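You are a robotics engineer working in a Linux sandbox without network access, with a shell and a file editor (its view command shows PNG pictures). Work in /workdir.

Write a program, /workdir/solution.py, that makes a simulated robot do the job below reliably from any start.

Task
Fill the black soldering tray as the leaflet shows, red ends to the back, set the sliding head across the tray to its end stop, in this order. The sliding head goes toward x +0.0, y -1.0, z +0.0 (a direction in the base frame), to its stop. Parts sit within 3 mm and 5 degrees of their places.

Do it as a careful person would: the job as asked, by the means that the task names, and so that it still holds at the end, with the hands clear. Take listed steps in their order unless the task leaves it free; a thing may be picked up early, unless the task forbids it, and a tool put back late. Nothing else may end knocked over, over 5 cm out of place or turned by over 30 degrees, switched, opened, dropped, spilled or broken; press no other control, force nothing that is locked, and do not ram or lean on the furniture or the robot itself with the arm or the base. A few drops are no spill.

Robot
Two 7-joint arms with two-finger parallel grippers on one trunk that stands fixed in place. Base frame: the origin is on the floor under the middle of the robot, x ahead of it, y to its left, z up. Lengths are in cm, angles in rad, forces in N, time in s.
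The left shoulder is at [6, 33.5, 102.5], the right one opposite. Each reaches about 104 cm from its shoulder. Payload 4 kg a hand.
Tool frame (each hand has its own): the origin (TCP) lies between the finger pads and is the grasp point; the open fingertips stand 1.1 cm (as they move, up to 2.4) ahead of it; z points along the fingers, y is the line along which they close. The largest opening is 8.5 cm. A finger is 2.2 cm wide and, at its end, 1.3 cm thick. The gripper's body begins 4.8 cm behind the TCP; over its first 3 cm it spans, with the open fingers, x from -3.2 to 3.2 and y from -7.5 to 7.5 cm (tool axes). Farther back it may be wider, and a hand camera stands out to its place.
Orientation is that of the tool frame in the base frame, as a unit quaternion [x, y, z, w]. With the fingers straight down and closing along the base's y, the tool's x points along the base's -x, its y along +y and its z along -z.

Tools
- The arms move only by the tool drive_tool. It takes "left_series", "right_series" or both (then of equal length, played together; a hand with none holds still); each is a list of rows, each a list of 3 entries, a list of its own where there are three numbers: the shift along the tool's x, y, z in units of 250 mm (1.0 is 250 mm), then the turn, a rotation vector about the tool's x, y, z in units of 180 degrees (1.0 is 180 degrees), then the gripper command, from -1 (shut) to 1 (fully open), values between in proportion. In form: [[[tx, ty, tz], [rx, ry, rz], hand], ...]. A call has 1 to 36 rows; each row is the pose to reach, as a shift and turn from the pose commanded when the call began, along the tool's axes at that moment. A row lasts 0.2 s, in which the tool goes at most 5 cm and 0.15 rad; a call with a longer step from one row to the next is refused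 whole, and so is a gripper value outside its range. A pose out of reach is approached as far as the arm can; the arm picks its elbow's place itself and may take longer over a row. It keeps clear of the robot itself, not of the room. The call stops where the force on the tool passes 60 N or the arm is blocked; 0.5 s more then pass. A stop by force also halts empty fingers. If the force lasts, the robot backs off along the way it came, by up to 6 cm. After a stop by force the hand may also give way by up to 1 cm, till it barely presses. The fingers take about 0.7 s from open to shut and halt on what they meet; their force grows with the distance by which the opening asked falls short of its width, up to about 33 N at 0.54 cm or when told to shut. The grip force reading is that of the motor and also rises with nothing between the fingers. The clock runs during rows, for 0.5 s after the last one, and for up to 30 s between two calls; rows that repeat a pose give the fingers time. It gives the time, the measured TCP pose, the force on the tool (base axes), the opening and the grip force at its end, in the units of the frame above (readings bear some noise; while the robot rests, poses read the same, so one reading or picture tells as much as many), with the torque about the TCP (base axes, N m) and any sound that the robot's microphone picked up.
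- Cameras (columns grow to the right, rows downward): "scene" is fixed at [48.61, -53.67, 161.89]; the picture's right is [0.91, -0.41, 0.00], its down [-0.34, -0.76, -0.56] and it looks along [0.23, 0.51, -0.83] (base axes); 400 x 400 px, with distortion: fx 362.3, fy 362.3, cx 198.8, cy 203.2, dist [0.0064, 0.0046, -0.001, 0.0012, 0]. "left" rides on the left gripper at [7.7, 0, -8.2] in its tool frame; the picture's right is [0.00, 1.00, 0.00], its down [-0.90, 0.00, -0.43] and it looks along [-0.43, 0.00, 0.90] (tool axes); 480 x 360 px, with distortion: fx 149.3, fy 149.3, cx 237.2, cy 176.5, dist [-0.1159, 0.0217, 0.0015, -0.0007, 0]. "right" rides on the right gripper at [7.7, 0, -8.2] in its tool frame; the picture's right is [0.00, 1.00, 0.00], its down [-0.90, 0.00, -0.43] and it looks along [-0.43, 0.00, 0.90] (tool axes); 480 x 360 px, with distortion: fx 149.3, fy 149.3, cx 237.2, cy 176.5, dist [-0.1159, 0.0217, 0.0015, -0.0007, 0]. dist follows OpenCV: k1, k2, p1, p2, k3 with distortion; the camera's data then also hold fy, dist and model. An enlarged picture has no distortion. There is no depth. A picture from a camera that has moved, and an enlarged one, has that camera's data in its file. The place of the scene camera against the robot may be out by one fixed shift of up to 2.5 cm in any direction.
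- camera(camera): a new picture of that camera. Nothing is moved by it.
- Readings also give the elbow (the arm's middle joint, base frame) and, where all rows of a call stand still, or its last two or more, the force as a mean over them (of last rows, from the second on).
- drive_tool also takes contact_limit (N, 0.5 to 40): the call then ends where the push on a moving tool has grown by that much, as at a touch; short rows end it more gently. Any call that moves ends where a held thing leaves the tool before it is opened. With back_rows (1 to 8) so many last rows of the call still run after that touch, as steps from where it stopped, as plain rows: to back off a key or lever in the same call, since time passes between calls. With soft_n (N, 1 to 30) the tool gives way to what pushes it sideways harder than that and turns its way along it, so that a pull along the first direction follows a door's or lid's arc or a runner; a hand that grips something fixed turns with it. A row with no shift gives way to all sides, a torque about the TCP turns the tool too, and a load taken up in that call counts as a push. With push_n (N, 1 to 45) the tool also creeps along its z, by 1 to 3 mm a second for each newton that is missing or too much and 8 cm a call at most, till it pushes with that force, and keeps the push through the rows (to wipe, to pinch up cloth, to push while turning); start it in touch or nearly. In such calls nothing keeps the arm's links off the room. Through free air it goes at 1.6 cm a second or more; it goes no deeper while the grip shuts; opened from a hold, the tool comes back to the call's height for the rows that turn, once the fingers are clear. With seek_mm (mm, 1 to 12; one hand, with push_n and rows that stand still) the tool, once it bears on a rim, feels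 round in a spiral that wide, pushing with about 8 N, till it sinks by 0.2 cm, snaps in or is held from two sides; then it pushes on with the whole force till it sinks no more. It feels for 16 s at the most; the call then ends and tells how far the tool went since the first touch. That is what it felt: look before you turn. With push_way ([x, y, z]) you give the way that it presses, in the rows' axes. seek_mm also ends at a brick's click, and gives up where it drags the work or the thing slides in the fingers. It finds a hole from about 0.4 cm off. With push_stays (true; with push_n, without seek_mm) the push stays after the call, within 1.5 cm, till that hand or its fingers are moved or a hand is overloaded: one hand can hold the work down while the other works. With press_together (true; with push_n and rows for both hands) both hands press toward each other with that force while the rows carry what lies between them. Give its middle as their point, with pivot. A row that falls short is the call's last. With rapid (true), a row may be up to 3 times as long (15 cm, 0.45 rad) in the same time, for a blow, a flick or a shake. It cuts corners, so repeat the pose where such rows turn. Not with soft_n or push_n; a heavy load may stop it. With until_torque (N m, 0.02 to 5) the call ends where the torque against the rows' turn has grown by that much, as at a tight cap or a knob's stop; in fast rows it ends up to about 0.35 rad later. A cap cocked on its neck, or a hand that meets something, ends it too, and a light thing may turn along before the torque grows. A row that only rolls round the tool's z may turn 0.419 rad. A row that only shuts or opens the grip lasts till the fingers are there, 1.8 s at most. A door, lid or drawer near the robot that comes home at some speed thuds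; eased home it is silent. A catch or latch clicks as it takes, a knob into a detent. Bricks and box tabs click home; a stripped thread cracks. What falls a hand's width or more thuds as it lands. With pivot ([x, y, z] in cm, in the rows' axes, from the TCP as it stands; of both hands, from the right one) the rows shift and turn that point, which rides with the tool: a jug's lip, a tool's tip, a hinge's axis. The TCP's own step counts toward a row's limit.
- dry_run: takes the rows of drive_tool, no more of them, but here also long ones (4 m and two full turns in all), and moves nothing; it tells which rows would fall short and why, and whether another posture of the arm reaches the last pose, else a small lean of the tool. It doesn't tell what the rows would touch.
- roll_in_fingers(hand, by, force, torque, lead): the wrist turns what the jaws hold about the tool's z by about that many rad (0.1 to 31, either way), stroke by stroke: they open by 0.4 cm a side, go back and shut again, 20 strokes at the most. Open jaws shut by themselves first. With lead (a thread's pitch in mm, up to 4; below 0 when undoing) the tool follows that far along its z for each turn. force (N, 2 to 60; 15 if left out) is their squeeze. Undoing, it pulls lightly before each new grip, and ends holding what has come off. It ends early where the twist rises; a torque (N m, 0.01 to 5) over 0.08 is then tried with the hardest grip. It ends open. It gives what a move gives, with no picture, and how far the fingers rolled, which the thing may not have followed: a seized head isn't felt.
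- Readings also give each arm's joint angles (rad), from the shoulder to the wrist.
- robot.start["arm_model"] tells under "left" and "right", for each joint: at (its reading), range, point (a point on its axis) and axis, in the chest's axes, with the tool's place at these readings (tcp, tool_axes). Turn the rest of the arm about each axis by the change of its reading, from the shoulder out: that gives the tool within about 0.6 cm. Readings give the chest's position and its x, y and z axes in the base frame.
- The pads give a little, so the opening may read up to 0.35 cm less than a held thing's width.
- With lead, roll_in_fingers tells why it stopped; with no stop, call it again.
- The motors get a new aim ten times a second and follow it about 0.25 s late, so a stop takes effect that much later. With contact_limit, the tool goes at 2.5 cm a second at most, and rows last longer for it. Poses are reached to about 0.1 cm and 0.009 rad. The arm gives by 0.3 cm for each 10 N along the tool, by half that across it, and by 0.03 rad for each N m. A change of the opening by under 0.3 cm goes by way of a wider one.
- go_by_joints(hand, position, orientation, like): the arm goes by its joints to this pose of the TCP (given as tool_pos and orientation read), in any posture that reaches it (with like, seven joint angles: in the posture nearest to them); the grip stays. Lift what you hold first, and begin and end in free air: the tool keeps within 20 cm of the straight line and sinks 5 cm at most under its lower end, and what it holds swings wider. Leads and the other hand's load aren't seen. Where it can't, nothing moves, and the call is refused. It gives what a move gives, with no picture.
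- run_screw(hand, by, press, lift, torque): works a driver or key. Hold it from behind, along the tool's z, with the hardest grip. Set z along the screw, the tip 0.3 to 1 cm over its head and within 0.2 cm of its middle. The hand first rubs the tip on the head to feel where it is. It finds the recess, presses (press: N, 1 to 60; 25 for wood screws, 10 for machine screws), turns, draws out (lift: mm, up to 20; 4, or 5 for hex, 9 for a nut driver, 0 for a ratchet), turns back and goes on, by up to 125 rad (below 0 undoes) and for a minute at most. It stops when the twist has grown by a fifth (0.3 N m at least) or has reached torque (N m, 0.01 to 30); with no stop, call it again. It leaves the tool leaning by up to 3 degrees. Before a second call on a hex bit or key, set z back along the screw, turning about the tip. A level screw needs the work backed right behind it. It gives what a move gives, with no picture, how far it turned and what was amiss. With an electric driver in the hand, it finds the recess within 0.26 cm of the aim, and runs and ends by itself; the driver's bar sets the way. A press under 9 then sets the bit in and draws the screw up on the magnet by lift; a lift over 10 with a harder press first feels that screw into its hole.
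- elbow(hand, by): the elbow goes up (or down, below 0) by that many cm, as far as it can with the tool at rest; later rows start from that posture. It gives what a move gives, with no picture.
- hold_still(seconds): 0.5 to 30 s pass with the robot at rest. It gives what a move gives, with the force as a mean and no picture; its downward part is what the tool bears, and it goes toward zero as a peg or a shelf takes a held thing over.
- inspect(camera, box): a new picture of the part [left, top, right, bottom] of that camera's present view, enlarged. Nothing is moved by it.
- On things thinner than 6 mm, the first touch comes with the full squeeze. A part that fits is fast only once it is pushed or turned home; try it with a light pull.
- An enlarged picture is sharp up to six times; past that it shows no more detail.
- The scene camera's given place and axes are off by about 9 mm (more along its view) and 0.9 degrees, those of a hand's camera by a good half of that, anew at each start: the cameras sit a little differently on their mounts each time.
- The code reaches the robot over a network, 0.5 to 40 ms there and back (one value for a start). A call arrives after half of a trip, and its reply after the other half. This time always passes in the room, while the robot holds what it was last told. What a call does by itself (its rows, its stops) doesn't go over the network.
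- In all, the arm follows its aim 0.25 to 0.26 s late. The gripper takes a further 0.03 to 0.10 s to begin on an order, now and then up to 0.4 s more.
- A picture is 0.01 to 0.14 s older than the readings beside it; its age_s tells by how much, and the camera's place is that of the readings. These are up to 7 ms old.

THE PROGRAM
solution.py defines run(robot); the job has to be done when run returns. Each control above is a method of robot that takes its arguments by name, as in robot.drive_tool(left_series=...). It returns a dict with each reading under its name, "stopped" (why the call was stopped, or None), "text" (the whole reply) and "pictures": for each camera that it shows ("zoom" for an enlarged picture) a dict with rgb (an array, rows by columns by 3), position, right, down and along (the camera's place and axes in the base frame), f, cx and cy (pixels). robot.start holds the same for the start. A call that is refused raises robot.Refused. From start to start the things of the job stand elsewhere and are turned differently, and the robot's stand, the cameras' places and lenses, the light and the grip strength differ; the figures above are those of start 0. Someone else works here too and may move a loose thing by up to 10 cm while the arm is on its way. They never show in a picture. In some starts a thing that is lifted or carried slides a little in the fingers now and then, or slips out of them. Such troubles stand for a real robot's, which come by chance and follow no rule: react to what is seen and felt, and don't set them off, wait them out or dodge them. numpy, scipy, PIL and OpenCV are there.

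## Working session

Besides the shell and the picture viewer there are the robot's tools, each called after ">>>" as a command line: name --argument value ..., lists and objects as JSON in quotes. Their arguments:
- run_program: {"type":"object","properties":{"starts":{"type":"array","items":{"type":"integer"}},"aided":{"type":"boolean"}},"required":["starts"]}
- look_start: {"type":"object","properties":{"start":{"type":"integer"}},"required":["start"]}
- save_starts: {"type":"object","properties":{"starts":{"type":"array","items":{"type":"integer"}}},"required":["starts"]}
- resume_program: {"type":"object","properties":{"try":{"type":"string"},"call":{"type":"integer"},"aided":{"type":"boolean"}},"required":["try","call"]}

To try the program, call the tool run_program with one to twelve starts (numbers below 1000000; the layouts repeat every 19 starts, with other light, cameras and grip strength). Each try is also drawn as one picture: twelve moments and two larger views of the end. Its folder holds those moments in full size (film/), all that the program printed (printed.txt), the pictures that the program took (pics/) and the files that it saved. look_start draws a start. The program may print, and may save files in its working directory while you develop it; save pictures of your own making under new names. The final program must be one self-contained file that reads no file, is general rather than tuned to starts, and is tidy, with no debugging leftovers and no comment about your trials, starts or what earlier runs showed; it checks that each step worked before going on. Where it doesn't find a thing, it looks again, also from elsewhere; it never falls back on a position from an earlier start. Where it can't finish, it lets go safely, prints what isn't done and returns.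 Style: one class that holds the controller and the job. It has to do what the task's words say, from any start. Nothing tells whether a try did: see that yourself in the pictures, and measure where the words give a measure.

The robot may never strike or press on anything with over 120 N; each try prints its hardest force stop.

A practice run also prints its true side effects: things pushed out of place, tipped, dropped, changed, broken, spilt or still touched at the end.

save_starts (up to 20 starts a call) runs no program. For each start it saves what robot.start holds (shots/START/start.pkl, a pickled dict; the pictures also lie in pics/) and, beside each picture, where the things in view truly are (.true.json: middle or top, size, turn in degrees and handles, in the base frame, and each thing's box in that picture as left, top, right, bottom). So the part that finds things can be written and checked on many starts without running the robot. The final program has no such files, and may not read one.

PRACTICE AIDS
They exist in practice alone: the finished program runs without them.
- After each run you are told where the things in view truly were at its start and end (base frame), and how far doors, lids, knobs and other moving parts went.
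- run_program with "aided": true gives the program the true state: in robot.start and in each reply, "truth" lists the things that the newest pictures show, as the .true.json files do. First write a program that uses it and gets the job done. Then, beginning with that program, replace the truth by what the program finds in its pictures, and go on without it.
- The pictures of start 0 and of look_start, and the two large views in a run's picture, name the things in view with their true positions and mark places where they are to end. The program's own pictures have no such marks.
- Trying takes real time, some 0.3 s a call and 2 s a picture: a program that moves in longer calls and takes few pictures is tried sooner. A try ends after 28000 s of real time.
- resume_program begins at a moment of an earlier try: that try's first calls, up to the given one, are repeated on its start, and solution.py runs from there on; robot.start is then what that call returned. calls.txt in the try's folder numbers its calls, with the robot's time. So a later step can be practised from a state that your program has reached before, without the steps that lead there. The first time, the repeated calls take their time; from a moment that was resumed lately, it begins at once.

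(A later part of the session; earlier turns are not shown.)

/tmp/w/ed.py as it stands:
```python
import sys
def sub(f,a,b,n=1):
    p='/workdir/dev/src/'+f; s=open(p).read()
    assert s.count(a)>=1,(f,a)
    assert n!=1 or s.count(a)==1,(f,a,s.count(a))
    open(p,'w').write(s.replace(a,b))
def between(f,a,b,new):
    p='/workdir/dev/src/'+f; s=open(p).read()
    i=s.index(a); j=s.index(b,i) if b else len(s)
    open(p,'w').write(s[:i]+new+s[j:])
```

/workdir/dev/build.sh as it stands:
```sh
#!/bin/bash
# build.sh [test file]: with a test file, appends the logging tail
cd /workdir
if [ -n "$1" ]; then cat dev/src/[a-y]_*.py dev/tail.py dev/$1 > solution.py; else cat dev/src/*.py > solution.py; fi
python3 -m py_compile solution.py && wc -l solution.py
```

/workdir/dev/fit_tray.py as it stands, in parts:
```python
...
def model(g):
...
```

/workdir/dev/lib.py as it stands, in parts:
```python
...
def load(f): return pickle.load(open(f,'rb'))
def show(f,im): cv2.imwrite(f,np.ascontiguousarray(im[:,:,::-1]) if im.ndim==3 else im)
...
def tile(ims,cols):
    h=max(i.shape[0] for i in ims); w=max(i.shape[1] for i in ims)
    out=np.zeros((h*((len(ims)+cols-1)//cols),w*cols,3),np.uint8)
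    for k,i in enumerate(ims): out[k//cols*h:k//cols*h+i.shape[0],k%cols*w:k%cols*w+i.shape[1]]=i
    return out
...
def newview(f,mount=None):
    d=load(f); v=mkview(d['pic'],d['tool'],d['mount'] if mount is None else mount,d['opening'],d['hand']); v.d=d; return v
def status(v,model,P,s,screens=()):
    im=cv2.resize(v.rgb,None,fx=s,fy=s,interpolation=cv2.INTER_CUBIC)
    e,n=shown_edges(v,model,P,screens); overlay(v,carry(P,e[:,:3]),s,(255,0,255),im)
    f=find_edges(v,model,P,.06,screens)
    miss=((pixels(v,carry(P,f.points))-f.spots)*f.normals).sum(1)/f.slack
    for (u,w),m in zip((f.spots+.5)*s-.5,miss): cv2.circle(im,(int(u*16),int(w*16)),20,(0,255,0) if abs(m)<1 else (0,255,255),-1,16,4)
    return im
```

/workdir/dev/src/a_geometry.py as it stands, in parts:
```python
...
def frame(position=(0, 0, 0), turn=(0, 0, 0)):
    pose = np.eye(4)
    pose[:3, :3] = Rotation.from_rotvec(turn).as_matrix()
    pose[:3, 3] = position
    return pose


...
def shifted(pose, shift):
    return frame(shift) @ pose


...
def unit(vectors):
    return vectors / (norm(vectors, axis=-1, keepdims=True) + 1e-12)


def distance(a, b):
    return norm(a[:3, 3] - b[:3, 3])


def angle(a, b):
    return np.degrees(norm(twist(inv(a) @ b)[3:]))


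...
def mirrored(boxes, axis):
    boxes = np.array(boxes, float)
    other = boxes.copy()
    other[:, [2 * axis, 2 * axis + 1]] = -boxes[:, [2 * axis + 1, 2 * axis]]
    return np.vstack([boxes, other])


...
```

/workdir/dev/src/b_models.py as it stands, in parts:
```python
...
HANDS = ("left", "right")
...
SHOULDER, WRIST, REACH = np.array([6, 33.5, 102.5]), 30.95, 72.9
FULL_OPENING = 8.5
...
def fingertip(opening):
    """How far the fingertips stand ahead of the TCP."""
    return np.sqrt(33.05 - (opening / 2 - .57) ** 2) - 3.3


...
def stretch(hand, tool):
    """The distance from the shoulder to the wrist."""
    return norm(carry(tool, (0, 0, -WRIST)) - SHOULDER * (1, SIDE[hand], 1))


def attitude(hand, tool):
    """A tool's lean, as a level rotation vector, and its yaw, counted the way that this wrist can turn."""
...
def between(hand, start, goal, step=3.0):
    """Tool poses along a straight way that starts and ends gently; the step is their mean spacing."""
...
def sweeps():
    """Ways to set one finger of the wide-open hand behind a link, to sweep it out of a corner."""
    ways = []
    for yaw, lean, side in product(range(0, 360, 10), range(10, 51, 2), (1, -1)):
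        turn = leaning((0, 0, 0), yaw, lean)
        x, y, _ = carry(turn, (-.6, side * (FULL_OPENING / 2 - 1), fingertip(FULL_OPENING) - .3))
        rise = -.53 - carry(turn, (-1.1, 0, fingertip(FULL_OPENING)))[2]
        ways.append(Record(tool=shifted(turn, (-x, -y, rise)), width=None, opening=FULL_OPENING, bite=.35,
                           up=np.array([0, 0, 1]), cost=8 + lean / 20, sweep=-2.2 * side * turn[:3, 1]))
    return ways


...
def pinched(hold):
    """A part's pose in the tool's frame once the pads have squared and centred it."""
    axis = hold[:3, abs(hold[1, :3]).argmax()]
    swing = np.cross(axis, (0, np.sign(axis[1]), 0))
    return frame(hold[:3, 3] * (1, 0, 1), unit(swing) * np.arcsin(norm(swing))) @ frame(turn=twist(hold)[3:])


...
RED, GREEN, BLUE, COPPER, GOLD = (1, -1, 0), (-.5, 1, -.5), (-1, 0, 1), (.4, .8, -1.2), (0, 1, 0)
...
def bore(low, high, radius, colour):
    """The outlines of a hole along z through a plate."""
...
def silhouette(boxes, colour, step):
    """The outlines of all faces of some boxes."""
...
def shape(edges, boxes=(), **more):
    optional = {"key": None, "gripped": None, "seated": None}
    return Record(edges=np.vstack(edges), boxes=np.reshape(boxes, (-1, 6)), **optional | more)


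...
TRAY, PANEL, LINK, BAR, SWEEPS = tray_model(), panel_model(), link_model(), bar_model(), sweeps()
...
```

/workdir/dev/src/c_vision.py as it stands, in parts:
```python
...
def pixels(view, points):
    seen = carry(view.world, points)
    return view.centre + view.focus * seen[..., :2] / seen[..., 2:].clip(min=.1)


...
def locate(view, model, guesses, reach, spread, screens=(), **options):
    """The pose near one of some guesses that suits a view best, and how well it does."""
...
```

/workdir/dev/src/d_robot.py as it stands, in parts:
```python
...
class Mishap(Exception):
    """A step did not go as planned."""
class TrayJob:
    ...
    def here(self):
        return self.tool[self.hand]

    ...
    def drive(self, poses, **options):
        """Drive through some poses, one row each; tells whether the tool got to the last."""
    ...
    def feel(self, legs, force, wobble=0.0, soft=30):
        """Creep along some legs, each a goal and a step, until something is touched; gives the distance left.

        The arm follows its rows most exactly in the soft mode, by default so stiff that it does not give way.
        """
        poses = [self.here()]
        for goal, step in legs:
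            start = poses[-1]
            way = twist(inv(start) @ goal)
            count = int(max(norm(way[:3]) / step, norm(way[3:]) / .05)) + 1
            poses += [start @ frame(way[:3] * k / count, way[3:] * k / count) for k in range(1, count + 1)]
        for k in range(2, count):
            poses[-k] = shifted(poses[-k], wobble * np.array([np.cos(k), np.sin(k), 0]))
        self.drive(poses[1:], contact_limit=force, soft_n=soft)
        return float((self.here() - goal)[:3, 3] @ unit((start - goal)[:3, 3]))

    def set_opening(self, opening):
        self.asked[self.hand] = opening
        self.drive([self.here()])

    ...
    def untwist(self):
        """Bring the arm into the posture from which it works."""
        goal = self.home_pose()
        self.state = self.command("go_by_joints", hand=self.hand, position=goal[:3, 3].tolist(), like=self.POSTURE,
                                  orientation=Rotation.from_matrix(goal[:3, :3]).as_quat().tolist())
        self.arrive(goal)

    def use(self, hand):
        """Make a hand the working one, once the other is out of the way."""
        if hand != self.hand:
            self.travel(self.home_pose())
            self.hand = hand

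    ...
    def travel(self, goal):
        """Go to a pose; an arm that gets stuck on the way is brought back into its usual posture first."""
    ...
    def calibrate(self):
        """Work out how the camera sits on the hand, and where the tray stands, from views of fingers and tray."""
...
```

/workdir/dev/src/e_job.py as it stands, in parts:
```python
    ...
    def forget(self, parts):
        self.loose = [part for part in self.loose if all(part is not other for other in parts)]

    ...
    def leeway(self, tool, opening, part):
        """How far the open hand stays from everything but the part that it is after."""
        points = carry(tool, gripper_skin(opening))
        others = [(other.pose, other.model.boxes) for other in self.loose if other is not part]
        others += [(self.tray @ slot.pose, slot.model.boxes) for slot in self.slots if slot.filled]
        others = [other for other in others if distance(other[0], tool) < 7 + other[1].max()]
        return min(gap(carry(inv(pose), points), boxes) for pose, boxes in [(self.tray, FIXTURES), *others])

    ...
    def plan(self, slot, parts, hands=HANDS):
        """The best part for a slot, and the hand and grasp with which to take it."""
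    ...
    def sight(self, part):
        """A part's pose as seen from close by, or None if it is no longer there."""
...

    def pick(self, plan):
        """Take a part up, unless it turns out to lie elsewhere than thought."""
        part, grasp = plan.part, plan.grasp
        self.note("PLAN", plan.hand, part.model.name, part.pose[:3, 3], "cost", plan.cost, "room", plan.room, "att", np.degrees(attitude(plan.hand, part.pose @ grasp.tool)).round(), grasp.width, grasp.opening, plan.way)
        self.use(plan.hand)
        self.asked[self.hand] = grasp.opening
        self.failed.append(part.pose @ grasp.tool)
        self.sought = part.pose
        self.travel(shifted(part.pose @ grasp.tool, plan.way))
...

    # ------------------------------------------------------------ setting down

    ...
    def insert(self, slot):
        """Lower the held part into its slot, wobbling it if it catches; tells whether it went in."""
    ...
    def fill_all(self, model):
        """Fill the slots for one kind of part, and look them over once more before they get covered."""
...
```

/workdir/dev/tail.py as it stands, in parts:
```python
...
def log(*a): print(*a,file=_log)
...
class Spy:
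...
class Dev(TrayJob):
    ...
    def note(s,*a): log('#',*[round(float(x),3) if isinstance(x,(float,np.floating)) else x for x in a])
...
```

```bash
cd /workdir; cat > /tmp/w/e1.py <<'E'
import sys; sys.path.insert(0,'/tmp/w')
from ed import *
between('e_job.py','    def pick(self, plan):','    # ------------------------------------------------------------ setting down','''    def grip(self, part, grasp):
        """Shut the fingers on a part; it counts as held if it has the right width."""
        self.set_opening(0)
        self.forget([part])
        if abs(self.opening() - grasp.width + .05) < .3:
            self.held = Record(model=part.model, width=grasp.width, hold=pinched(inv(self.here()) @ part.pose))
            self.vacated.append(part)
        else:
            self.set_opening(grasp.opening)

    def sweep_out(self, part, grasp):
        """Close the fingers most of the way, at an even height over the bench, so that one of them pushes a link along."""
        start = self.here()
        for opening in (7.6, 6.4, 4.8, 2.4):
            self.drive([start @ frame((0, 0, fingertip(FULL_OPENING) - fingertip(opening)))])
            self.set_opening(opening)
        self.set_opening(3.2)
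        part.pose = part.pose @ frame(grasp.sweep)

    def pick(self, plan):
        """Take a part up, unless it turns out to lie elsewhere than thought, or has to be swept out first."""
        part, grasp = plan.part, plan.grasp
        self.note("PLAN", plan.hand, part.model.name, part.pose[:3, 3], "cost", plan.cost, "room", plan.room, "att", np.degrees(attitude(plan.hand, part.pose @ grasp.tool)).round(), grasp.width, grasp.opening, plan.way)
        self.use(plan.hand)
        self.asked[self.hand] = grasp.opening
        self.failed.append(part.pose @ grasp.tool)
        self.sought = part.pose
        self.travel(shifted(part.pose @ grasp.tool, plan.way))
        pose = self.sight(part)
        if pose is None:
            self.forget([part])
            raise Mishap(f"a {part.model.name} is not where it was")
        tool = pose @ grasp.tool
        moved, part.pose = distance(pose, part.pose) > .7 or angle(pose, part.pose) > 12, pose
        room = self.leeway(tool, grasp.opening, part)
        self.note("room now", room, "stretch", stretch(self.hand, tool))
        if moved or room < min(plan.room, .5) - .15 or stretch(self.hand, tool) > REACH + .25:
            part.examined = part.examined and not moved
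            self.failed.pop()
            return
        legs = [(shifted(tool, .85 * plan.way), .4), (shifted(tool, .45 * plan.way), .4), (tool, .18)]
        left = self.feel(legs, 4) if room > .6 else self.feel(legs, 7, soft=3)
        self.note("approach left", left)
        down = left < 1.3 * grasp.bite
        if down and grasp.width:
            self.grip(part, grasp)
        elif down:
            self.sweep_out(part, grasp)
        self.feel([(shifted(self.here(), plan.way * (1 - left / norm(plan.way))), .5)], 12, soft=30 if room > .6 else 5)
        if self.held or down and not grasp.width:
            self.failed.pop()
        else:
            raise Mishap(f"a {part.model.name} could not be gripped")

''')
sub('b_models.py','sweep=-2.2 * side * turn[:3, 1]','sweep=-2.7 * side * turn[:3, 1]')
E
python3 /tmp/w/e1.py
cat > dev/t_x.py <<'E'
def run(robot):
    j=Dev(Spy(robot))
    for j.hand in HANDS: j.untwist()
    for hand in HANDS[::-1]:
        j.use(hand); j.calibrate()
    try:
        j.fill_all(LINK)
    except Mishap as e: log('NOT DONE',e)
E
dev/build.sh t_x.py
```

```text
1366 solution.py
```

>>> run_program --starts '[0,16]' --aided true

```text
start 0: the program ran to its end; ended at 395 s after 143 calls; force stops 0; side effects: none; picture: runs/028_start0/film.png
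truly, at the start (base frame, cm): red-ended solar panel middle [55.1, 23.0, 75.5], turned -177.0 degrees; red-ended solar panel middle [55.4, 16.3, 75.5], turned -175.0 degrees; red-ended solar panel middle [55.7, 9.6, 75.5], turned 4.0 degrees; red-ended solar panel middle [56.1, 2.9, 75.5], turned -178.0 degrees; red-ended solar panel middle [56.4, -3.7, 75.5], turned 2.0 degrees; red-ended solar panel middle [56.7, -10.4, 75.5], turned -177.0 degrees; red-ended solar panel middle [57.1, -17.1, 75.5], turned -179.0 degrees; red-ended solar panel middle [57.4, -23.8, 75.5], turned 3.0 degrees; copper link middle [65.4, 32.3, 74.7], turned -24.0 degrees; copper link middle [69.4, 30.1, 74.7], turned 9.0 degrees; copper link middle [89.2, 19.7, 74.7], turned 36.0 degrees; hold-down bar middle [70.2, -30.8, 74.6], turned -3.0 degrees; hold-down bar middle [68.3, -36.9, 74.6], turned 7.0 degrees; sliding head middle [76.1, 21.0, 85.6], slid to 0.0 (shut 0.0, open 41.0)
truly, at the end (base frame, cm): red-ended solar panel middle [55.1, 23.0, 75.5], turned -177.0 degrees; red-ended solar panel middle [55.4, 16.3, 75.5], turned -175.0 degrees; red-ended solar panel middle [55.7, 9.6, 75.5], turned 4.0 degrees; red-ended solar panel middle [56.1, 2.9, 75.5], turned -178.0 degrees; red-ended solar panel middle [56.4, -3.7, 75.5], turned 2.0 degrees; red-ended solar panel middle [56.7, -10.4, 75.5], turned -177.0 degrees; red-ended solar panel middle [57.1, -17.1, 75.5], turned -179.0 degrees; red-ended solar panel middle [57.4, -23.8, 75.5], turned 3.0 degrees; copper link middle [70.6, 1.2, 76.8], turned -90.0 degrees; copper link middle [70.5, -5.1, 76.8], turned 90.0 degrees; copper link middle [70.6, 7.3, 76.8], turned -90.0 degrees; copper link middle [70.5, -11.2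, 76.8], turned -90.0 degrees; hold-down bar middle [70.2, -30.8, 74.6], turned -3.0 degrees; hold-down bar middle [68.3, -36.9, 74.6], turned 7.0 degrees; sliding head middle [76.1, 20.1, 85.6], slid to 0.88 (shut 0.0, open 41.0); long panel board middle [56.2, -0.4, 74.7], turned -87.0 degrees
truly, parts that move: sliding head slides from 0 (shut) to 410 (open) mm: 0 at the start, 0 to 8.8 on the way, 8.8 at the end

start 16: the program ran to its end; ended at 281 s after 108 calls; force stops 0; side effects: none; picture: runs/028_start16/film.png
truly, at the start (base frame, cm): red-ended solar panel middle [53.6, 23.9, 75.5], turned -180.0 degrees; red-ended solar panel middle [53.7, 17.2, 75.5], turned -178.0 degrees; red-ended solar panel middle [53.7, 10.5, 75.5], turned 1.0 degrees; red-ended solar panel middle [53.7, 3.8, 75.5], turned 179.0 degrees; red-ended solar panel middle [53.7, -2.9, 75.5], turned -1.0 degrees; red-ended solar panel middle [53.8, -9.6, 75.5], turned -180.0 degrees; red-ended solar panel middle [53.8, -16.3, 75.5], turned 178.0 degrees; red-ended solar panel middle [53.8, -23.0, 75.5], turned 0.0 degrees; copper link middle [61.3, 32.8, 74.7], turned -33.0 degrees; copper link middle [86.6, 24.9, 74.7], turned 1.0 degrees; copper link middle [90.5, 23.1, 74.7], turned -10.0 degrees; hold-down bar middle [68.4, -31.6, 74.6], turned 1.0 degrees; hold-down bar middle [69.2, -39.9, 74.6], turned -9.0 degrees; sliding head middle [76.1, 21.0, 85.6], slid to 0.0 (shut 0.0, open 41.0); long panel board middle [53.7, 0.4, 74.7], turned -90.0 degrees; red test lead middle [59.5, 47.8, 74.3]
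truly, at the end (base frame, cm): red-ended solar panel middle [53.6, 23.9, 75.5], turned -180.0 degrees; red-ended solar panel middle [53.7, 17.2, 75.5], turned -178.0 degrees; red-ended solar panel middle [53.7, 10.5, 75.5], turned 1.0 degrees; red-ended solar panel middle [53.7, 3.8, 75.5], turned 179.0 degrees; red-ended solar panel middle [53.7, -2.9, 75.5], turned -1.0 degrees; red-ended solar panel middle [53.8, -9.6, 75.5], turned -180.0 degrees; red-ended solar panel middle [53.8, -16.3, 75.5], turned 178.0 degrees; red-ended solar panel middle [53.8, -23.0, 75.5], turned 0.0 degrees; copper link middle [70.6, 7.3, 76.8], turned -90.0 degrees; copper link middle [70.5, 1.1, 76.8], turned -90.0 degrees; copper link middle [70.5, -11.4, 76.8], turned -90.0 degrees; copper link middle [70.5, -5.1, 76.8], turned -90.0 degrees; hold-down bar middle [68.4, -31.6, 74.6], turned 1.0 degrees; hold-down bar middle [69.2, -39.9, 74.6], turned -9.0 degrees; sliding head middle [76.1, 21.0, 85.6], slid to 0.0 (shut 0.0, open 41.0); long panel board middle [53.7, 0.4, 74.7], turned -90.0 degrees
truly, parts that move: sliding head slides from 0 (shut) to 410 (open) mm: 0 at the start, 0 to 0 on the way, 0 at the end
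```

```bash
cd /workdir; sed -n '/FILL 11/,$p' runs/028_start0/log.txt | cut -c1-190 | sed 's/ q=\[[^]]*\]//; s/contact_limit/c/; s/the force on the tool.*//' | head -130
```

```text
# FILL 11 link call 98 t 282.0
# PLAN left link [89.162 19.731 74.692] cost 22.269 room 0.351 att [-17. -25. -34.] None 8.5 [-0.076  1.278  4.   ]
  [99] t=307.6 drive l n=31 p=[90.96, 23.73, 79.67] F=[0.2, 0.5, 1.2] w=8.52 g=0.0  
  [100] look 37 sight left [89.2 19.7 74.7] r=4.1
   truth  link [89.2, 19.7, 74.7] 36.0 0
# sight 0.974 [-0.083  0.177 -0.076 -0.004 -0.001 -0.004]
# room now 0.378 stretch 72.432
  [101] t=311.9 drive l n=18 p=[91.09, 22.41, 75.63] F=[-2.5, 2.3, 2.7] w=8.52 g=0.3 {'c': 7, 'soft_n': 3} 
# approach left 0.046
  [102] t=312.7 drive l n=1 p=[90.87, 22.39, 75.83] F=[2.0, 0.8, 1.2] w=8.52 g=0.0  
  [103] t=313.6 drive l n=1 p=[90.89, 22.41, 76.01] F=[-1.6, 1.8, 2.4] w=7.64 g=0.6  
  [104] t=315.1 drive l n=1 p=[91.07, 22.68, 76.38] F=[0.2, 0.3, 0.0] w=7.64 g=0.1  
  [105] t=316.7 drive l n=1 p=[91.07, 22.66, 76.39] F=[0.1, 1.0, 1.5] w=6.43 g=0.6  
  [106] t=317.6 drive l n=1 p=[90.76, 22.82, 76.44] F=[0.0, 0.0, 0.4] w=6.43 g=0.1  
  [107] t=318.5 drive l n=1 p=[90.81, 22.8, 76.62] F=[-0.4, 0.4, 2.1] w=4.84 g=0.4  
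  [108] t=319.4 drive l n=1 p=[90.71, 22.88, 76.62] F=[0.9, 0.3, 0.0] w=4.84 g=0.1  
  [109] t=320.3 drive l n=1 p=[90.59, 22.77, 76.75] F=[-0.5, -0.6, 1.0] w=2.39 g=0.1  
  [110] t=321.2 drive l n=1 p=[90.59, 22.78, 76.72] F=[-1.4, 0.5, 0.7] w=3.19 g=0.0  
  [111] t=323.5 drive l n=9 p=[90.53, 24.07, 80.57] F=[0.7, 0.4, 0.6] w=3.19 g=0.0 {'c': 12, 'soft_n': 5} 
# PLAN left link [90.843 21.886 74.639] cost 16.414 room 0.642 att [-32. -24. -54.] 1.4 2.6 [0.  0.  4.2]
  [112] t=328.6 drive l n=8 p=[90.36, 22.63, 80.86] F=[0.0, 0.4, 0.5] w=2.59 g=0.0  
  [113] look 38 sight left [90.8 21.9 74.6] r=4.1
   truth  link [91.1, 22.0, 74.7] 55.0 0
# sight 1.0 [-0.219  0.086  0.18   0.002 -0.006  0.325]
# room now -0.118 stretch 68.137
# PLAN left link [91.069 21.943 74.69 ] cost 15.288 room 0.89 att [-25. -25. -45.] 1.4 2.7 [-0.02   1.868  3.761]
  [114] t=331.9 drive l n=5 p=[90.62, 24.37, 80.57] F=[-0.2, -0.2, -0.3] w=2.71 g=0.0  
  [115] look 39 sight left [91.1 21.9 74.7] r=4.1
   truth  link [91.1, 22.0, 74.7] 55.0 0
# sight 0.869 [ 0.011  0.016  0.112 -0.005 -0.001  0.008]
# room now 0.862 stretch 71.914
  [116] t=336.1 drive l n=18 p=[90.53, 22.52, 76.81] F=[-0.1, 0.6, 0.7] w=2.71 g=0.0 {'c': 4, 'soft_n': 30} 
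# approach left -0.002
  [117] t=337.2 drive l n=1 p=[90.53, 22.52, 76.84] F=[0.5, -0.7, 0.1] w=1.45 g=32.2  
  [118] t=339.5 drive l n=9 p=[90.5, 24.34, 80.6] F=[0.0, -0.1, 0.1] w=1.45 g=33.0 {'c': 12, 'soft_n': 30} 
# ASIDE [76.499 31.015 74.647] tilt 0.0 att [-35.   0. -90.]
  [119] t=344.0 drive l n=18 p=[76.45, 31.75, 80.92] F=[0.2, -1.2, -0.9] w=1.45 g=32.8  
  [120] t=349.0 drive l n=27 p=[76.58, 31.73, 76.77] F=[0.5, 0.9, 1.0] w=1.45 g=32.9 {'c': 3, 'soft_n': 30} stopped in row 23 (left hand)
  [121] t=349.9 drive l n=1 p=[76.58, 31.73, 76.76] F=[0.0, 0.1, 0.7] w=1.84 g=0.0  
  [122] t=352.0 drive l n=8 p=[76.61, 31.86, 80.49] F=[-0.2, -0.4, 0.2] w=1.84 g=0.0 {'c': 12, 'soft_n': 30} 
  [123] t=358.0 drive l n=27 p=[65.37, 33.06, 92.03] F=[0.2, 0.2, -0.4] w=8.5 g=0.1  
  [124] look 40 survey left [70.5 33.  73.9] r=15.8
  [125] look 41 notice left [76.5 30.9 75.2] r=3.7
# identify link 0.932 [76.556 30.743 74.601  0.015 -0.014 -3.13 ]
# PLAN left link [76.548 30.746 74.635] cost 10.773 room 0.9 att [  0. -30.   1.] 0.84 2.0 [0.  0.  4.2]
  [126] t=360.5 drive l n=7 p=[76.07, 31.12, 81.12] F=[-0.2, -0.2, 0.9] w=2.01 g=0.1  
  [127] look 42 sight left [76.5 30.7 74.6] r=4.1
   truth  link [76.5, 30.8, 74.7] 1.0 0
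# sight 0.87 [ 0.242  0.11  -0.023 -0.009 -0.008 -0.001]
# room now 2.81 stretch 54.217
  [128] t=364.7 drive l n=18 p=[75.79, 30.76, 76.93] F=[0.0, -0.4, 0.3] w=2.01 g=0.1 {'c': 4, 'soft_n': 30} 
# approach left 0.012
  [129] t=365.6 drive l n=1 p=[75.76, 30.71, 76.92] F=[0.0, 0.3, 0.0] w=0.88 g=32.8  
  [130] t=368.0 drive l n=9 p=[75.63, 30.81, 81.21] F=[0.0, -0.1, 0.2] w=0.88 g=33.7 {'c': 12, 'soft_n': 30} 
  [131] t=377.6 drive l n=36 p=[66.98, -1.1, 83.67] F=[0.9, 1.8, -0.2] w=0.88 g=32.5  
  [132] t=379.1 drive l n=5 p=[70.51, -10.6, 83.43] F=[0.8, 0.2, -0.4] w=0.88 g=32.6  
  [133] t=380.0 drive l n=2 p=[70.39, -10.6, 82.54] F=[0.6, -0.1, -0.3] w=0.88 g=32.8 {'c': 4, 'soft_n': 30} 
  [134] look 43 look_at_slot left [ 70.5 -11.3  79.3] r=4.4
   truth  link [70.4, -11.4, 80.3] -90.0 1
# local tray 0.986 [ 0.012 -0.089  0.054  0.    -0.     0.002]
# hold 0.81 [-0.102  0.041 -0.001  0.001  0.004  0.001] [-0.455  0.041  2.323]
# wide hold 0.789 [ 0.001  0.038  0.151  0.    -0.208 -0.   ]
  [135] t=385.9 drive l n=25 p=[70.45, -10.47, 79.03] F=[0.7, 0.2, 0.2] w=0.88 g=32.2 {'c': 5, 'soft_n': 30} 
# INSERT link wobble 0.0 left -0.0
  [136] t=386.8 drive l n=1 p=[70.54, -10.44, 79.1] F=[-0.2, 0.3, -0.1] w=2.4 g=0.1  
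  [137] t=388.9 drive l n=8 p=[70.47, -10.43, 83.0] F=[-0.5, 0.8, -0.1] w=2.4 g=0.0 {'c': 12, 'soft_n': 30} 
  [138] look 44 look_at_slot left [ 70.5 -11.3  75.9] r=4.4
   truth  link [70.5, -11.2, 76.8] -90.0 0
# local tray 1.0 [-0.02  -0.034 -0.006 -0.     0.     0.003]
# SEATED link 0.9 0.079 [ 0.047 -0.041 -0.011 -0.011 -0.011 -0.001]
  [139] t=394.8 drive l n=26 p=[65.52, -1.98, 89.82] F=[-0.3, -0.6, -0.5] w=8.53 g=0.1  
  [140] look 45 look_at_slot left [70.5  7.3 75.9] r=4.4
   truth  link [70.6, 7.3, 76.8] -90.0 0
# local tray 1.0 [ 0.042 -0.113  0.049 -0.    -0.     0.005]
# SEATED link 0.835 0.053 [-0.035 -0.029 -0.001 -0.002 -0.011  0.001]
  [141] look 46 look_at_slot left [70.5  1.1 75.9] r=4.4
   truth  link [70.6, 1.2, 76.8] -90.0 0
# local tray 1.0 [ 0.03  -0.13   0.125  0.    -0.     0.005]
# SEATED link 0.9 0.075 [ 0.041 -0.045  0.003 -0.018 -0.004  0.   ]
  [142] look 47 look_at_slot left [70.5 -5.1 75.9] r=4.4
   truth  link [70.5, -5.1, 76.8] 90.0 0
# local tray 1.0 [ 0.03  -0.118  0.116 -0.    -0.     0.005]
# SEATED link 0.915 0.021 [-0.001  0.007  0.003 -0.008  0.007 -0.002]
  [143] look 48 look_at_slot left [ 70.5 -11.3  75.9] r=4.4
   truth  link [70.5, -11.2, 76.8] -90.0 0
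# local tray 1.0 [ 0.05  -0.116  0.104 -0.    -0.     0.004]
# SEATED link 0.807 0.174 [ 0.156 -0.032  0.006 -0.009  0.011  0.007]
```

```bash
cd /workdir; sed -n '/FILL 9/,$p' runs/028_start16/log.txt | cut -c1-190 | sed 's/ q=\[[^]]*\]//; s/contact_limit/c/; s/the force on the tool.*//' | grep -v 'local tray' | head -120
```

```text
# FILL 9 link call 50 t 110.5
# PLAN left link [69.491 35.782 74.691] cost 9.656 room 0.9 att [ 10. -28.  19.] 0.84 2.0 [0.  0.  4.2]
  [51] t=120.5 drive l n=36 p=[67.75, 35.06, 81.38] F=[-0.3, 0.4, 0.3] w=2.01 g=0.0  
  [52] t=122.6 drive l n=8 p=[68.88, 35.43, 81.12] F=[-0.1, 0.3, 0.8] w=2.01 g=0.0  
  [53] look 24 sight left [69.5 35.8 74.7] r=4.1
   truth  link [69.5, 35.7, 74.7] 19.0 0
# sight 0.879 [-0.002  0.017  0.041 -0.003 -0.007  0.003]
# room now 3.0 stretch 48.297
  [54] t=126.9 drive l n=18 p=[68.89, 35.6, 76.82] F=[0.1, 0.5, 0.0] w=2.01 g=0.1 {'c': 4, 'soft_n': 30} 
# approach left -0.004
  [55] t=128.0 drive l n=1 p=[68.88, 35.59, 76.8] F=[-0.4, 0.3, 0.3] w=0.85 g=38.3  
  [56] t=130.4 drive l n=9 p=[68.81, 35.44, 81.13] F=[1.5, -0.2, 0.1] w=0.85 g=38.8 {'c': 12, 'soft_n': 30} 
  [57] t=139.2 drive l n=36 p=[60.85, 9.23, 83.37] F=[-0.4, -0.2, 0.5] w=0.85 g=38.6  
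  [58] t=140.8 drive l n=5 p=[70.56, 1.73, 83.24] F=[0.6, 0.1, 0.5] w=0.85 g=39.2  
  [59] t=141.7 drive l n=2 p=[70.53, 1.69, 82.33] F=[-0.3, 0.2, 0.3] w=0.85 g=38.9 {'c': 4, 'soft_n': 30} 
  [60] look 25 look_at_slot left [70.5  1.1 79.2] r=4.4
   truth  link [70.6, 1.0, 80.3] -90.0 0
# hold 0.591 [ 0.02   0.055 -0.004 -0.    -0.002 -0.001] [-0.513  0.055  2.26 ]
# wide hold 0.617 [ 0.111  0.066 -0.177  0.001 -0.109  0.001]
  [61] t=147.7 drive l n=25 p=[70.47, 1.86, 78.99] F=[-0.1, -0.3, -0.2] w=0.85 g=38.7 {'c': 5, 'soft_n': 30} 
# INSERT link wobble 0.0 left -0.003
  [62] t=148.7 drive l n=1 p=[70.47, 1.86, 79.0] F=[-0.8, 0.1, -0.2] w=2.42 g=0.0  
  [63] t=150.8 drive l n=8 p=[70.46, 1.76, 82.94] F=[-0.2, 0.1, -0.1] w=2.42 g=0.1 {'c': 12, 'soft_n': 30} 
  [64] look 26 look_at_slot left [70.5  1.1 75.9] r=4.4
   truth  link [70.5, 1.1, 76.8] -90.0 0
# SEATED link 0.826 0.022 [-0.008 -0.006  0.011 -0.006 -0.003  0.001]
# FILL 10 link call 64 t 150.8
# PLAN left link [90.439 23.177 74.656] cost 12.599 room 0.897 att [-19. -23. -40.] 0.84 2.6 [0.072 1.456 3.939]
  [65] t=161.8 drive l n=28 p=[90.01, 25.08, 80.82] F=[0.3, 0.2, -0.3] w=2.55 g=0.1  
  [66] look 27 sight left [90.4 23.2 74.7] r=4.1
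   truth  link [90.5, 23.1, 74.7] -10.0 0
# sight 0.893 [-0.006  0.132  0.108 -0.01  -0.008 -0.01 ]
# room now 0.824 stretch 72.087
  [67] t=166.1 drive l n=18 p=[89.83, 23.58, 76.82] F=[-0.3, -0.2, 0.3] w=2.55 g=0.2 {'c': 4, 'soft_n': 30} 
# approach left -0.003
  [68] t=167.0 drive l n=1 p=[89.84, 23.58, 76.85] F=[0.0, -0.1, 0.9] w=0.87 g=38.4  
  [69] t=169.3 drive l n=9 p=[89.97, 25.0, 80.81] F=[-0.4, 0.3, 0.4] w=0.87 g=38.9 {'c': 12, 'soft_n': 30} 
  [70] t=178.0 drive l n=29 p=[70.57, -4.36, 83.24] F=[-0.7, 0.5, 0.1] w=0.87 g=38.5  
  [71] t=178.9 drive l n=2 p=[70.51, -4.33, 82.39] F=[0.2, -0.2, -0.2] w=0.87 g=39.3 {'c': 4, 'soft_n': 30} 
  [72] look 28 look_at_slot left [70.5 -5.1 79.2] r=4.4
   truth  link [70.6, -5.2, 80.4] -91.0 0
# hold 0.659 [-0.093  0.029 -0.     0.003  0.004  0.   ] [-0.397  0.029  2.326]
# wide hold 0.6 [ 0.02   0.066 -0.324  0.004 -0.097  0.   ]
  [73] t=184.9 drive l n=25 p=[70.58, -4.25, 79.1] F=[-0.8, 0.0, -0.2] w=0.87 g=38.3 {'c': 5, 'soft_n': 30} 
# INSERT link wobble 0.0 left 0.008
  [74] t=185.8 drive l n=1 p=[70.47, -4.18, 78.97] F=[0.3, -0.3, -0.1] w=2.41 g=0.1  
  [75] t=187.9 drive l n=8 p=[70.6, -4.33, 82.75] F=[0.2, 0.1, -1.0] w=2.41 g=0.1 {'c': 12, 'soft_n': 30} 
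  [76] look 29 look_at_slot left [70.5 -5.1 75.9] r=4.4
   truth  link [70.5, -5.1, 76.8] -90.0 0
# SEATED link 0.812 0.057 [-0.043  0.01   0.025 -0.012  0.001  0.004]
# FILL 11 link call 76 t 187.9
# PLAN left link [86.573 25.039 74.683] cost 26.084 room 0.65 att [-23. -16.   4.] 0.84 2.0 [-0.909  2.736  3.054]
  [77] t=220.8 drive l n=35 p=[86.02, 28.72, 80.38] F=[-0.3, -0.4, 0.1] w=2.01 g=0.1  
  [78] look 30 sight left [86.6 25.  74.7] r=4.1
   truth  link [86.6, 24.9, 74.7] 1.0 0
# sight 0.968 [ 0.218  0.162 -0.235  0.005 -0.008 -0.001]
# room now 0.448 stretch 72.655
  [79] t=225.1 drive l n=18 p=[86.73, 25.74, 77.17] F=[0.9, -0.5, 1.2] w=2.01 g=0.0 {'c': 7, 'soft_n': 3} 
# approach left -0.006
  [80] t=226.2 drive l n=1 p=[86.95, 25.82, 77.52] F=[-0.3, 0.7, 2.9] w=0.94 g=39.0  
  [81] t=228.6 drive l n=9 p=[85.77, 28.57, 80.26] F=[-0.9, -0.5, -0.2] w=0.94 g=38.9 {'c': 12, 'soft_n': 5} 
# ASIDE [76.568 30.943 74.642] tilt 0.0 att [ -0. -15.  -0.]
  [82] t=230.7 drive l n=7 p=[77.01, 31.0, 81.66] F=[0.3, 0.2, -0.6] w=0.94 g=39.1  
  [83] t=235.7 drive l n=27 p=[76.9, 30.95, 77.57] F=[0.3, -0.7, 0.3] w=0.88 g=38.9 {'c': 3, 'soft_n': 30} stopped in row 23 (left hand):
  [84] t=236.7 drive l n=1 p=[76.9, 30.95, 77.56] F=[0.2, 0.0, -0.2] w=2.39 g=0.0  
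  [85] t=238.8 drive l n=8 p=[76.89, 30.93, 81.42] F=[-0.1, -0.5, -0.4] w=2.39 g=0.2 {'c': 12, 'soft_n': 30} 
  [86] t=240.9 drive l n=7 p=[65.53, 33.19, 92.03] F=[-0.6, -0.5, -0.4] w=8.47 g=0.1  
  [87] look 31 survey left [70.6 33.  73.9] r=15.8
  [88] look 32 notice left [76.6 31.2 75.2] r=3.7
# identify link 0.89 [76.736 31.03  74.712  0.008  0.008 -3.136]
# PLAN left link [76.75  31.026 74.66 ] cost 10.786 room 0.9 att [  0. -30.   0.] 0.84 2.0 [0.  0.  4.2]
  [89] t=243.6 drive l n=7 p=[76.02, 30.93, 80.81] F=[0.3, -0.5, 0.2] w=1.96 g=0.1  
  [90] look 33 sight left [76.8 31.  74.7] r=4.1
   truth  link [76.8, 31.1, 74.7] 0.0 0
# sight 0.786 [-0.035 -0.129  0.243 -0.01  -0.005  0.003]
# room now 3.0 stretch 54.641
  [91] t=247.9 drive l n=18 p=[76.14, 31.08, 76.83] F=[0.3, 0.7, -0.2] w=1.96 g=0.0 {'c': 4, 'soft_n': 30} 
# approach left -0.016
  [92] t=249.0 drive l n=1 p=[76.14, 31.07, 76.85] F=[-0.4, 0.0, 0.3] w=0.86 g=38.2  
  [93] t=251.3 drive l n=9 p=[76.16, 31.08, 81.12] F=[-0.5, 0.2, 0.3] w=0.86 g=39.0 {'c': 12, 'soft_n': 30} 
  [94] t=261.0 drive l n=36 p=[64.92, 2.71, 83.02] F=[-0.3, -0.5, 0.1] w=0.86 g=39.1  
  [95] t=262.8 drive l n=6 p=[70.3, -10.77, 83.23] F=[0.3, -0.6, 0.0] w=0.86 g=38.6  
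  [96] t=263.7 drive l n=2 p=[70.39, -10.73, 82.32] F=[0.0, 0.8, 1.1] w=0.86 g=38.4 {'c': 4, 'soft_n': 30} 
  [97] look 34 look_at_slot left [ 70.5 -11.4  79.2] r=4.4
   truth  link [70.4, -11.4, 80.2] -90.0 0
# hold 0.679 [ 0.02   0.032 -0.003  0.003  0.009 -0.   ] [-0.516  0.032  2.239]
# wide hold 0.766 [ 0.109  0.04  -0.175  0.008 -0.094 -0.001]
  [98] t=265.1 drive l n=2 p=[70.53, -10.46, 82.59] F=[-0.7, 0.6, 0.2] w=0.86 g=38.8 {'c': 4, 'soft_n': 30} 
  [99] look 35 look_at_slot left [ 70.6 -11.2  79.4] r=4.4
   truth  link [70.6, -11.3, 80.6] -90.0 6
# hold 0.756 [-0.007  0.003 -0.002  0.001  0.004 -0.   ] [-0.674  0.043  2.349]
# wide hold 0.766 [ 0.109  0.01  -0.327  0.008 -0.153  0.003]
  [100] t=271.4 drive l n=26 p=[70.51, -10.48, 78.98] F=[-0.3, -0.7, 0.5] w=0.86 g=39.0 {'c': 5, 'soft_n': 30} 
# INSERT link wobble 0.0 left -0.011
  [101] t=272.3 drive l n=1 p=[70.55, -10.35, 79.1] F=[0.2, -0.3, 0.1] w=2.41 g=0.1  
  [102] t=274.4 drive l n=8 p=[70.6, -10.45, 82.89] F=[-0.8, -0.7, 0.0] w=2.41 g=0.2 {'c': 12, 'soft_n': 30} 
  [103] look 36 look_at_slot left [ 70.5 -11.3  75.9] r=4.4
   truth  link [70.5, -11.4, 76.8] -90.0 0
# SEATED link 0.891 0.096 [-0.078 -0.026  0.031 -0.013  0.     0.007]
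  [104] t=280.6 drive l n=27 p=[65.57, -2.18, 89.91] F=[-0.4, -0.2, -0.3] w=8.49 g=0.1  
  [105] look 37 look_at_slot left [70.5  7.3 75.9] r=4.4
   truth  link [70.6, 7.3, 76.8] -90.0 0
# SEATED link 0.795 0.076 [-0.037 -0.049  0.012 -0.015 -0.018 -0.001]
  [106] look 38 look_at_slot left [70.5  1.1 75.9] r=4.4
   truth  link [70.5, 1.1, 76.8] -90.0 0
# SEATED link 0.941 0.057 [-0.021  0.017  0.045 -0.003  0.001 -0.003]
  [107] look 39 look_at_slot left [70.5 -5.1 75.9] r=4.4
   truth  link [70.5, -5.1, 76.8] -90.0 0
# SEATED link 0.901 0.042 [0.011 0.026 0.026 0.001 0.006 0.001]
  [108] look 40 look_at_slot left [ 70.5 -11.3  75.9] r=4.4
   truth  link [70.5, -11.4, 76.8] -90.0 0
# SEATED link 0.79 0.061 [ 0.027 -0.013  0.027 -0.007  0.013  0.007]
```

```bash
cd /workdir; cat > /tmp/w/c1.py <<'E'
exec(open('/workdir/dev/lib.py').read())
for k in range(30,42):
    d=load(f'/workdir/runs/028_start0/v{k:03d}.pkl')
    print(k,d['who'],[t['now'] for t in d['truth'] if 'head' in t['name']])
ims=[]
for r,k in (('028_start16',25),('028_start16',28),('028_start16',34),('028_start0',43)):
    v=newview(f'/workdir/runs/{r}/v{k:03d}.pkl'); P=v.tool@v.d['hold'][1]
    p,q=locate(v,LINK.gripped,[P],.14,(.14,.1,.04,.01,.03,.01),ways=[P[:3,0]])
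    c=(pixels(v,P[:3,3])*4).astype(int); a,b=max(0,c[0]-230),max(0,c[1]-230)
    ims+=[cv2.resize(v.rgb,None,fx=4,fy=4,interpolation=cv2.INTER_CUBIC)[b:b+460,a:a+460],status(v,LINK.gripped,p,4)[b:b+460,a:a+460]]; print(q)
show('/tmp/w/o.png',tile(ims[0::2]+ims[1::2],4))
E
python3 /tmp/w/c1.py
```

```text
30 examine [0.0]
31 sight [0.0]
32 survey [0.0]
33 notice [0.0]
34 sight [0.0]
35 look_at_slot [0.0]
36 look_at_slot [0.0]
37 sight [0.03]
38 sight [0.88]
39 sight [0.88]
40 survey [0.88]
41 notice [0.88]
0.6136363636363636
0.6
0.660377358490566
0.8095238095238095
```

View /tmp/w/o.png

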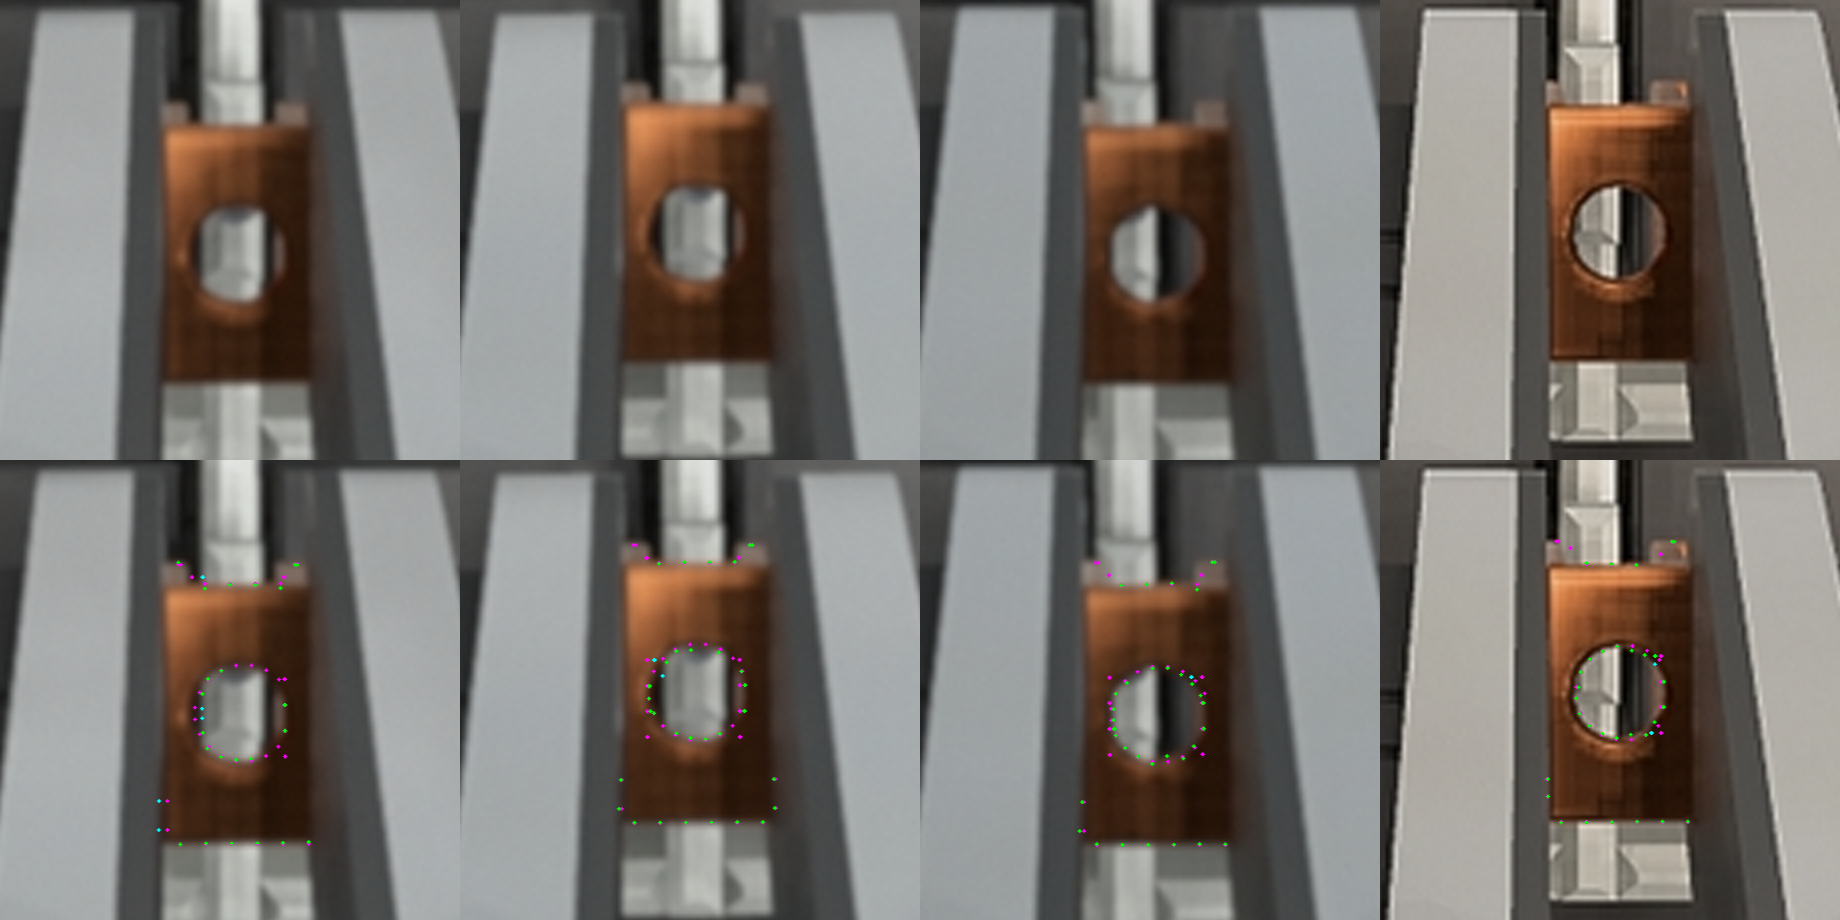

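```bash
cd /workdir; cat > /tmp/w/c2.py <<'E'
exec(open('/workdir/dev/lib.py').read())
V=[]
for f in sorted(glob.glob('/workdir/runs/02[2-9]_*/v*.pkl')+glob.glob('/workdir/runs/03*/v*.pkl')):
    d=load(f)
    if d['who']=='look_at_slot' and d['hold'] and d['hold'][0]=='link' and d['truth']:
        P=d['tool']@d['hold'][1]
        t=min([t for t in d['truth'] if 'link' in t['name']],key=lambda t:norm(np.array(t['centre'])-P[:3,3]),default=None)
        if t and norm(np.array(t['centre'])-P[:3,3])<2: V.append((f,t))
sides = mirrored([(-.69, .69, .28, .415, -.69, .56), (-.69, .69, .28, .935, -.69, -.6)], 1)
boxes = np.vstack([(-.69, .69, -.415, .415, .55, .64), sides])
pierced = mirrored(mirrored([(.29, .69, 0, .415, .55, .64), (0, .69, .275, .415, .55, .64)], 0), 1)
def mk(step,cut):
    o=silhouette(boxes,COPPER,step); o=o[(abs(o[:,0])>.45)|(o[:,2]>.5)]
    if cut: o=o[~((o[:,2]<.5)&(abs(o[:,1])<.3))]
    return shape([o,bore(.55,.68,.268,COPPER)],np.vstack([pierced,sides]))
M={'old':LINK.gripped,'a':mk(.15,0),'b':mk(.1,1)}
def hold(view,edges,hold):
    model=LINK; ways=[unit(np.cross(view.tool[:3, 1], (0, 0, 1)))]
    across, reach = abs(hold[1, :3]) > .7, .14
    spread = np.r_[np.where(across, .1, (reach, reach, reach / 4)), np.where(across, .03, .01)]
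    pose, quality = locate(view, edges, [view.tool @ hold], reach, spread, ways=ways)
    slips = [shifted(view.tool @ hold @ frame(turn=tilt * hold[1, :3]), (0, 0, -drop)) for drop, tilt in product(np.arange(-1, 7) * .17, np.arange(-4, 5) * model.swing)]
    slid, fitting = locate(view, edges, slips, reach, spread * (1, 1, 2, 2, 2, 1), ways=ways)
    return pose,quality,slid,fitting
for f,t in V:
    v=newview(f); s=f[14:26]+f[-8:-4]+f" tilt {t['tilt']:2d} "
    for n,m in M.items():
        p,q,p2,q2=hold(v,m,v.d['hold'][1])
        s+=f"| {q:.2f} dz {p[2,3]-t['centre'][2]:5.2f} t {np.degrees(np.arccos(p[2,2])):2.0f} / {q2:.2f} dz {p2[2,3]-t['centre'][2]:5.2f} t {np.degrees(np.arccos(p2[2,2])):2.0f}"
    print(s)
E
python3 /tmp/w/c2.py
```

```text
024_start0/vv020 tilt  1 | 0.88 dz -0.14 t  1 / 0.88 dz -0.01 t  2| 0.87 dz -0.14 t  1 / 0.85 dz -0.01 t  1| 1.00 dz -0.14 t  1 / 0.97 dz -0.01 t  1
024_start0/vv023 tilt  1 | 0.84 dz  0.07 t  0 / 0.75 dz  0.05 t  6| 0.89 dz  0.07 t  0 / 0.83 dz  0.05 t  8| 0.93 dz  0.06 t  0 / 0.81 dz  0.05 t  7
024_start0/vv026 tilt  1 | 0.86 dz  0.06 t  1 / 0.84 dz  0.21 t 13| 0.84 dz  0.06 t  1 / 0.93 dz  0.05 t  8| 0.88 dz  0.06 t  1 / 0.86 dz  0.20 t 13
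024_start6/vv018 tilt  0 | 0.77 dz -0.21 t  0 / 0.88 dz -0.24 t  1| 0.85 dz -0.21 t  0 / 0.91 dz -0.24 t  1| 0.98 dz -0.21 t  0 / 0.98 dz -0.07 t  0
024_start6/vv021 tilt  0 | 0.77 dz -0.30 t  1 / 0.83 dz -0.47 t  6| 0.80 dz -0.29 t  1 / 1.00 dz -0.46 t  6| 0.97 dz -0.29 t  1 / 1.00 dz -0.47 t  5
024_start6/vv024 tilt  1 | 0.82 dz  0.08 t  1 / 0.80 dz -0.09 t  5| 0.86 dz  0.08 t  1 / 0.97 dz -0.09 t  5| 0.97 dz  0.08 t  1 / 0.97 dz -0.09 t  5
024_start6/vv027 tilt  0 | 0.73 dz -0.20 t  0 / 0.79 dz -0.53 t  5| 0.80 dz -0.20 t  0 / 1.00 dz -0.36 t  9| 0.87 dz -0.20 t  0 / 1.00 dz -0.36 t  9
028_start0/vv020 tilt  0 | 0.90 dz -0.15 t  0 / 0.86 dz  0.00 t  1| 0.79 dz -0.15 t  0 / 0.83 dz  0.01 t  3| 0.94 dz -0.15 t  0 / 0.94 dz -0.16 t  1
028_start0/vv023 tilt  1 | 0.86 dz  0.15 t  0 / 0.86 dz -0.03 t 12| 0.92 dz  0.15 t  1 / 1.00 dz -0.19 t  8| 0.88 dz  0.15 t  0 / 0.94 dz -0.03 t 12
028_start0/vv035 tilt  0 | 0.74 dz -0.15 t  0 / 0.81 dz -0.15 t 12| 0.81 dz -0.15 t  1 / 0.93 dz -0.31 t  8| 0.85 dz -0.15 t  1 / 0.86 dz -0.15 t 12
028_start0/vv043 tilt  1 | 0.81 dz -0.04 t  0 / 0.79 dz  0.11 t 12| 0.81 dz -0.04 t  0 / 0.96 dz -0.20 t  8| 0.90 dz -0.04 t  0 / 0.86 dz  0.09 t 12
028_start16/v022 tilt  0 | 0.72 dz -0.04 t  1 / 0.59 dz -0.06 t  2| 0.77 dz -0.04 t  0 / 0.88 dz -0.07 t  1| 0.91 dz -0.04 t  1 / 0.93 dz -0.08 t  1
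028_start16/v025 tilt  0 | 0.59 dz -0.06 t  0 / 0.62 dz -0.23 t  6| 0.72 dz -0.06 t  0 / 0.77 dz -0.23 t  6| 0.84 dz -0.06 t  0 / 0.81 dz -0.22 t  6
028_start16/v028 tilt  0 | 0.66 dz -0.15 t  0 / 0.60 dz -0.48 t  6| 0.67 dz -0.15 t  0 / 0.83 dz -0.32 t  5| 0.74 dz -0.16 t  0 / 0.88 dz -0.33 t  5
028_start16/v034 tilt  0 | 0.68 dz  0.04 t  1 / 0.77 dz -0.13 t  5| 0.77 dz  0.04 t  1 / 0.94 dz -0.13 t  5| 0.87 dz  0.04 t  0 / 0.94 dz -0.13 t  6
028_start16/v035 tilt  6 | 0.76 dz -0.22 t  0 / 0.77 dz -0.54 t  9| 0.77 dz -0.22 t  0 / 0.77 dz -0.22 t  1| 0.84 dz -0.22 t  0 / 0.83 dz -0.22 t  1
```

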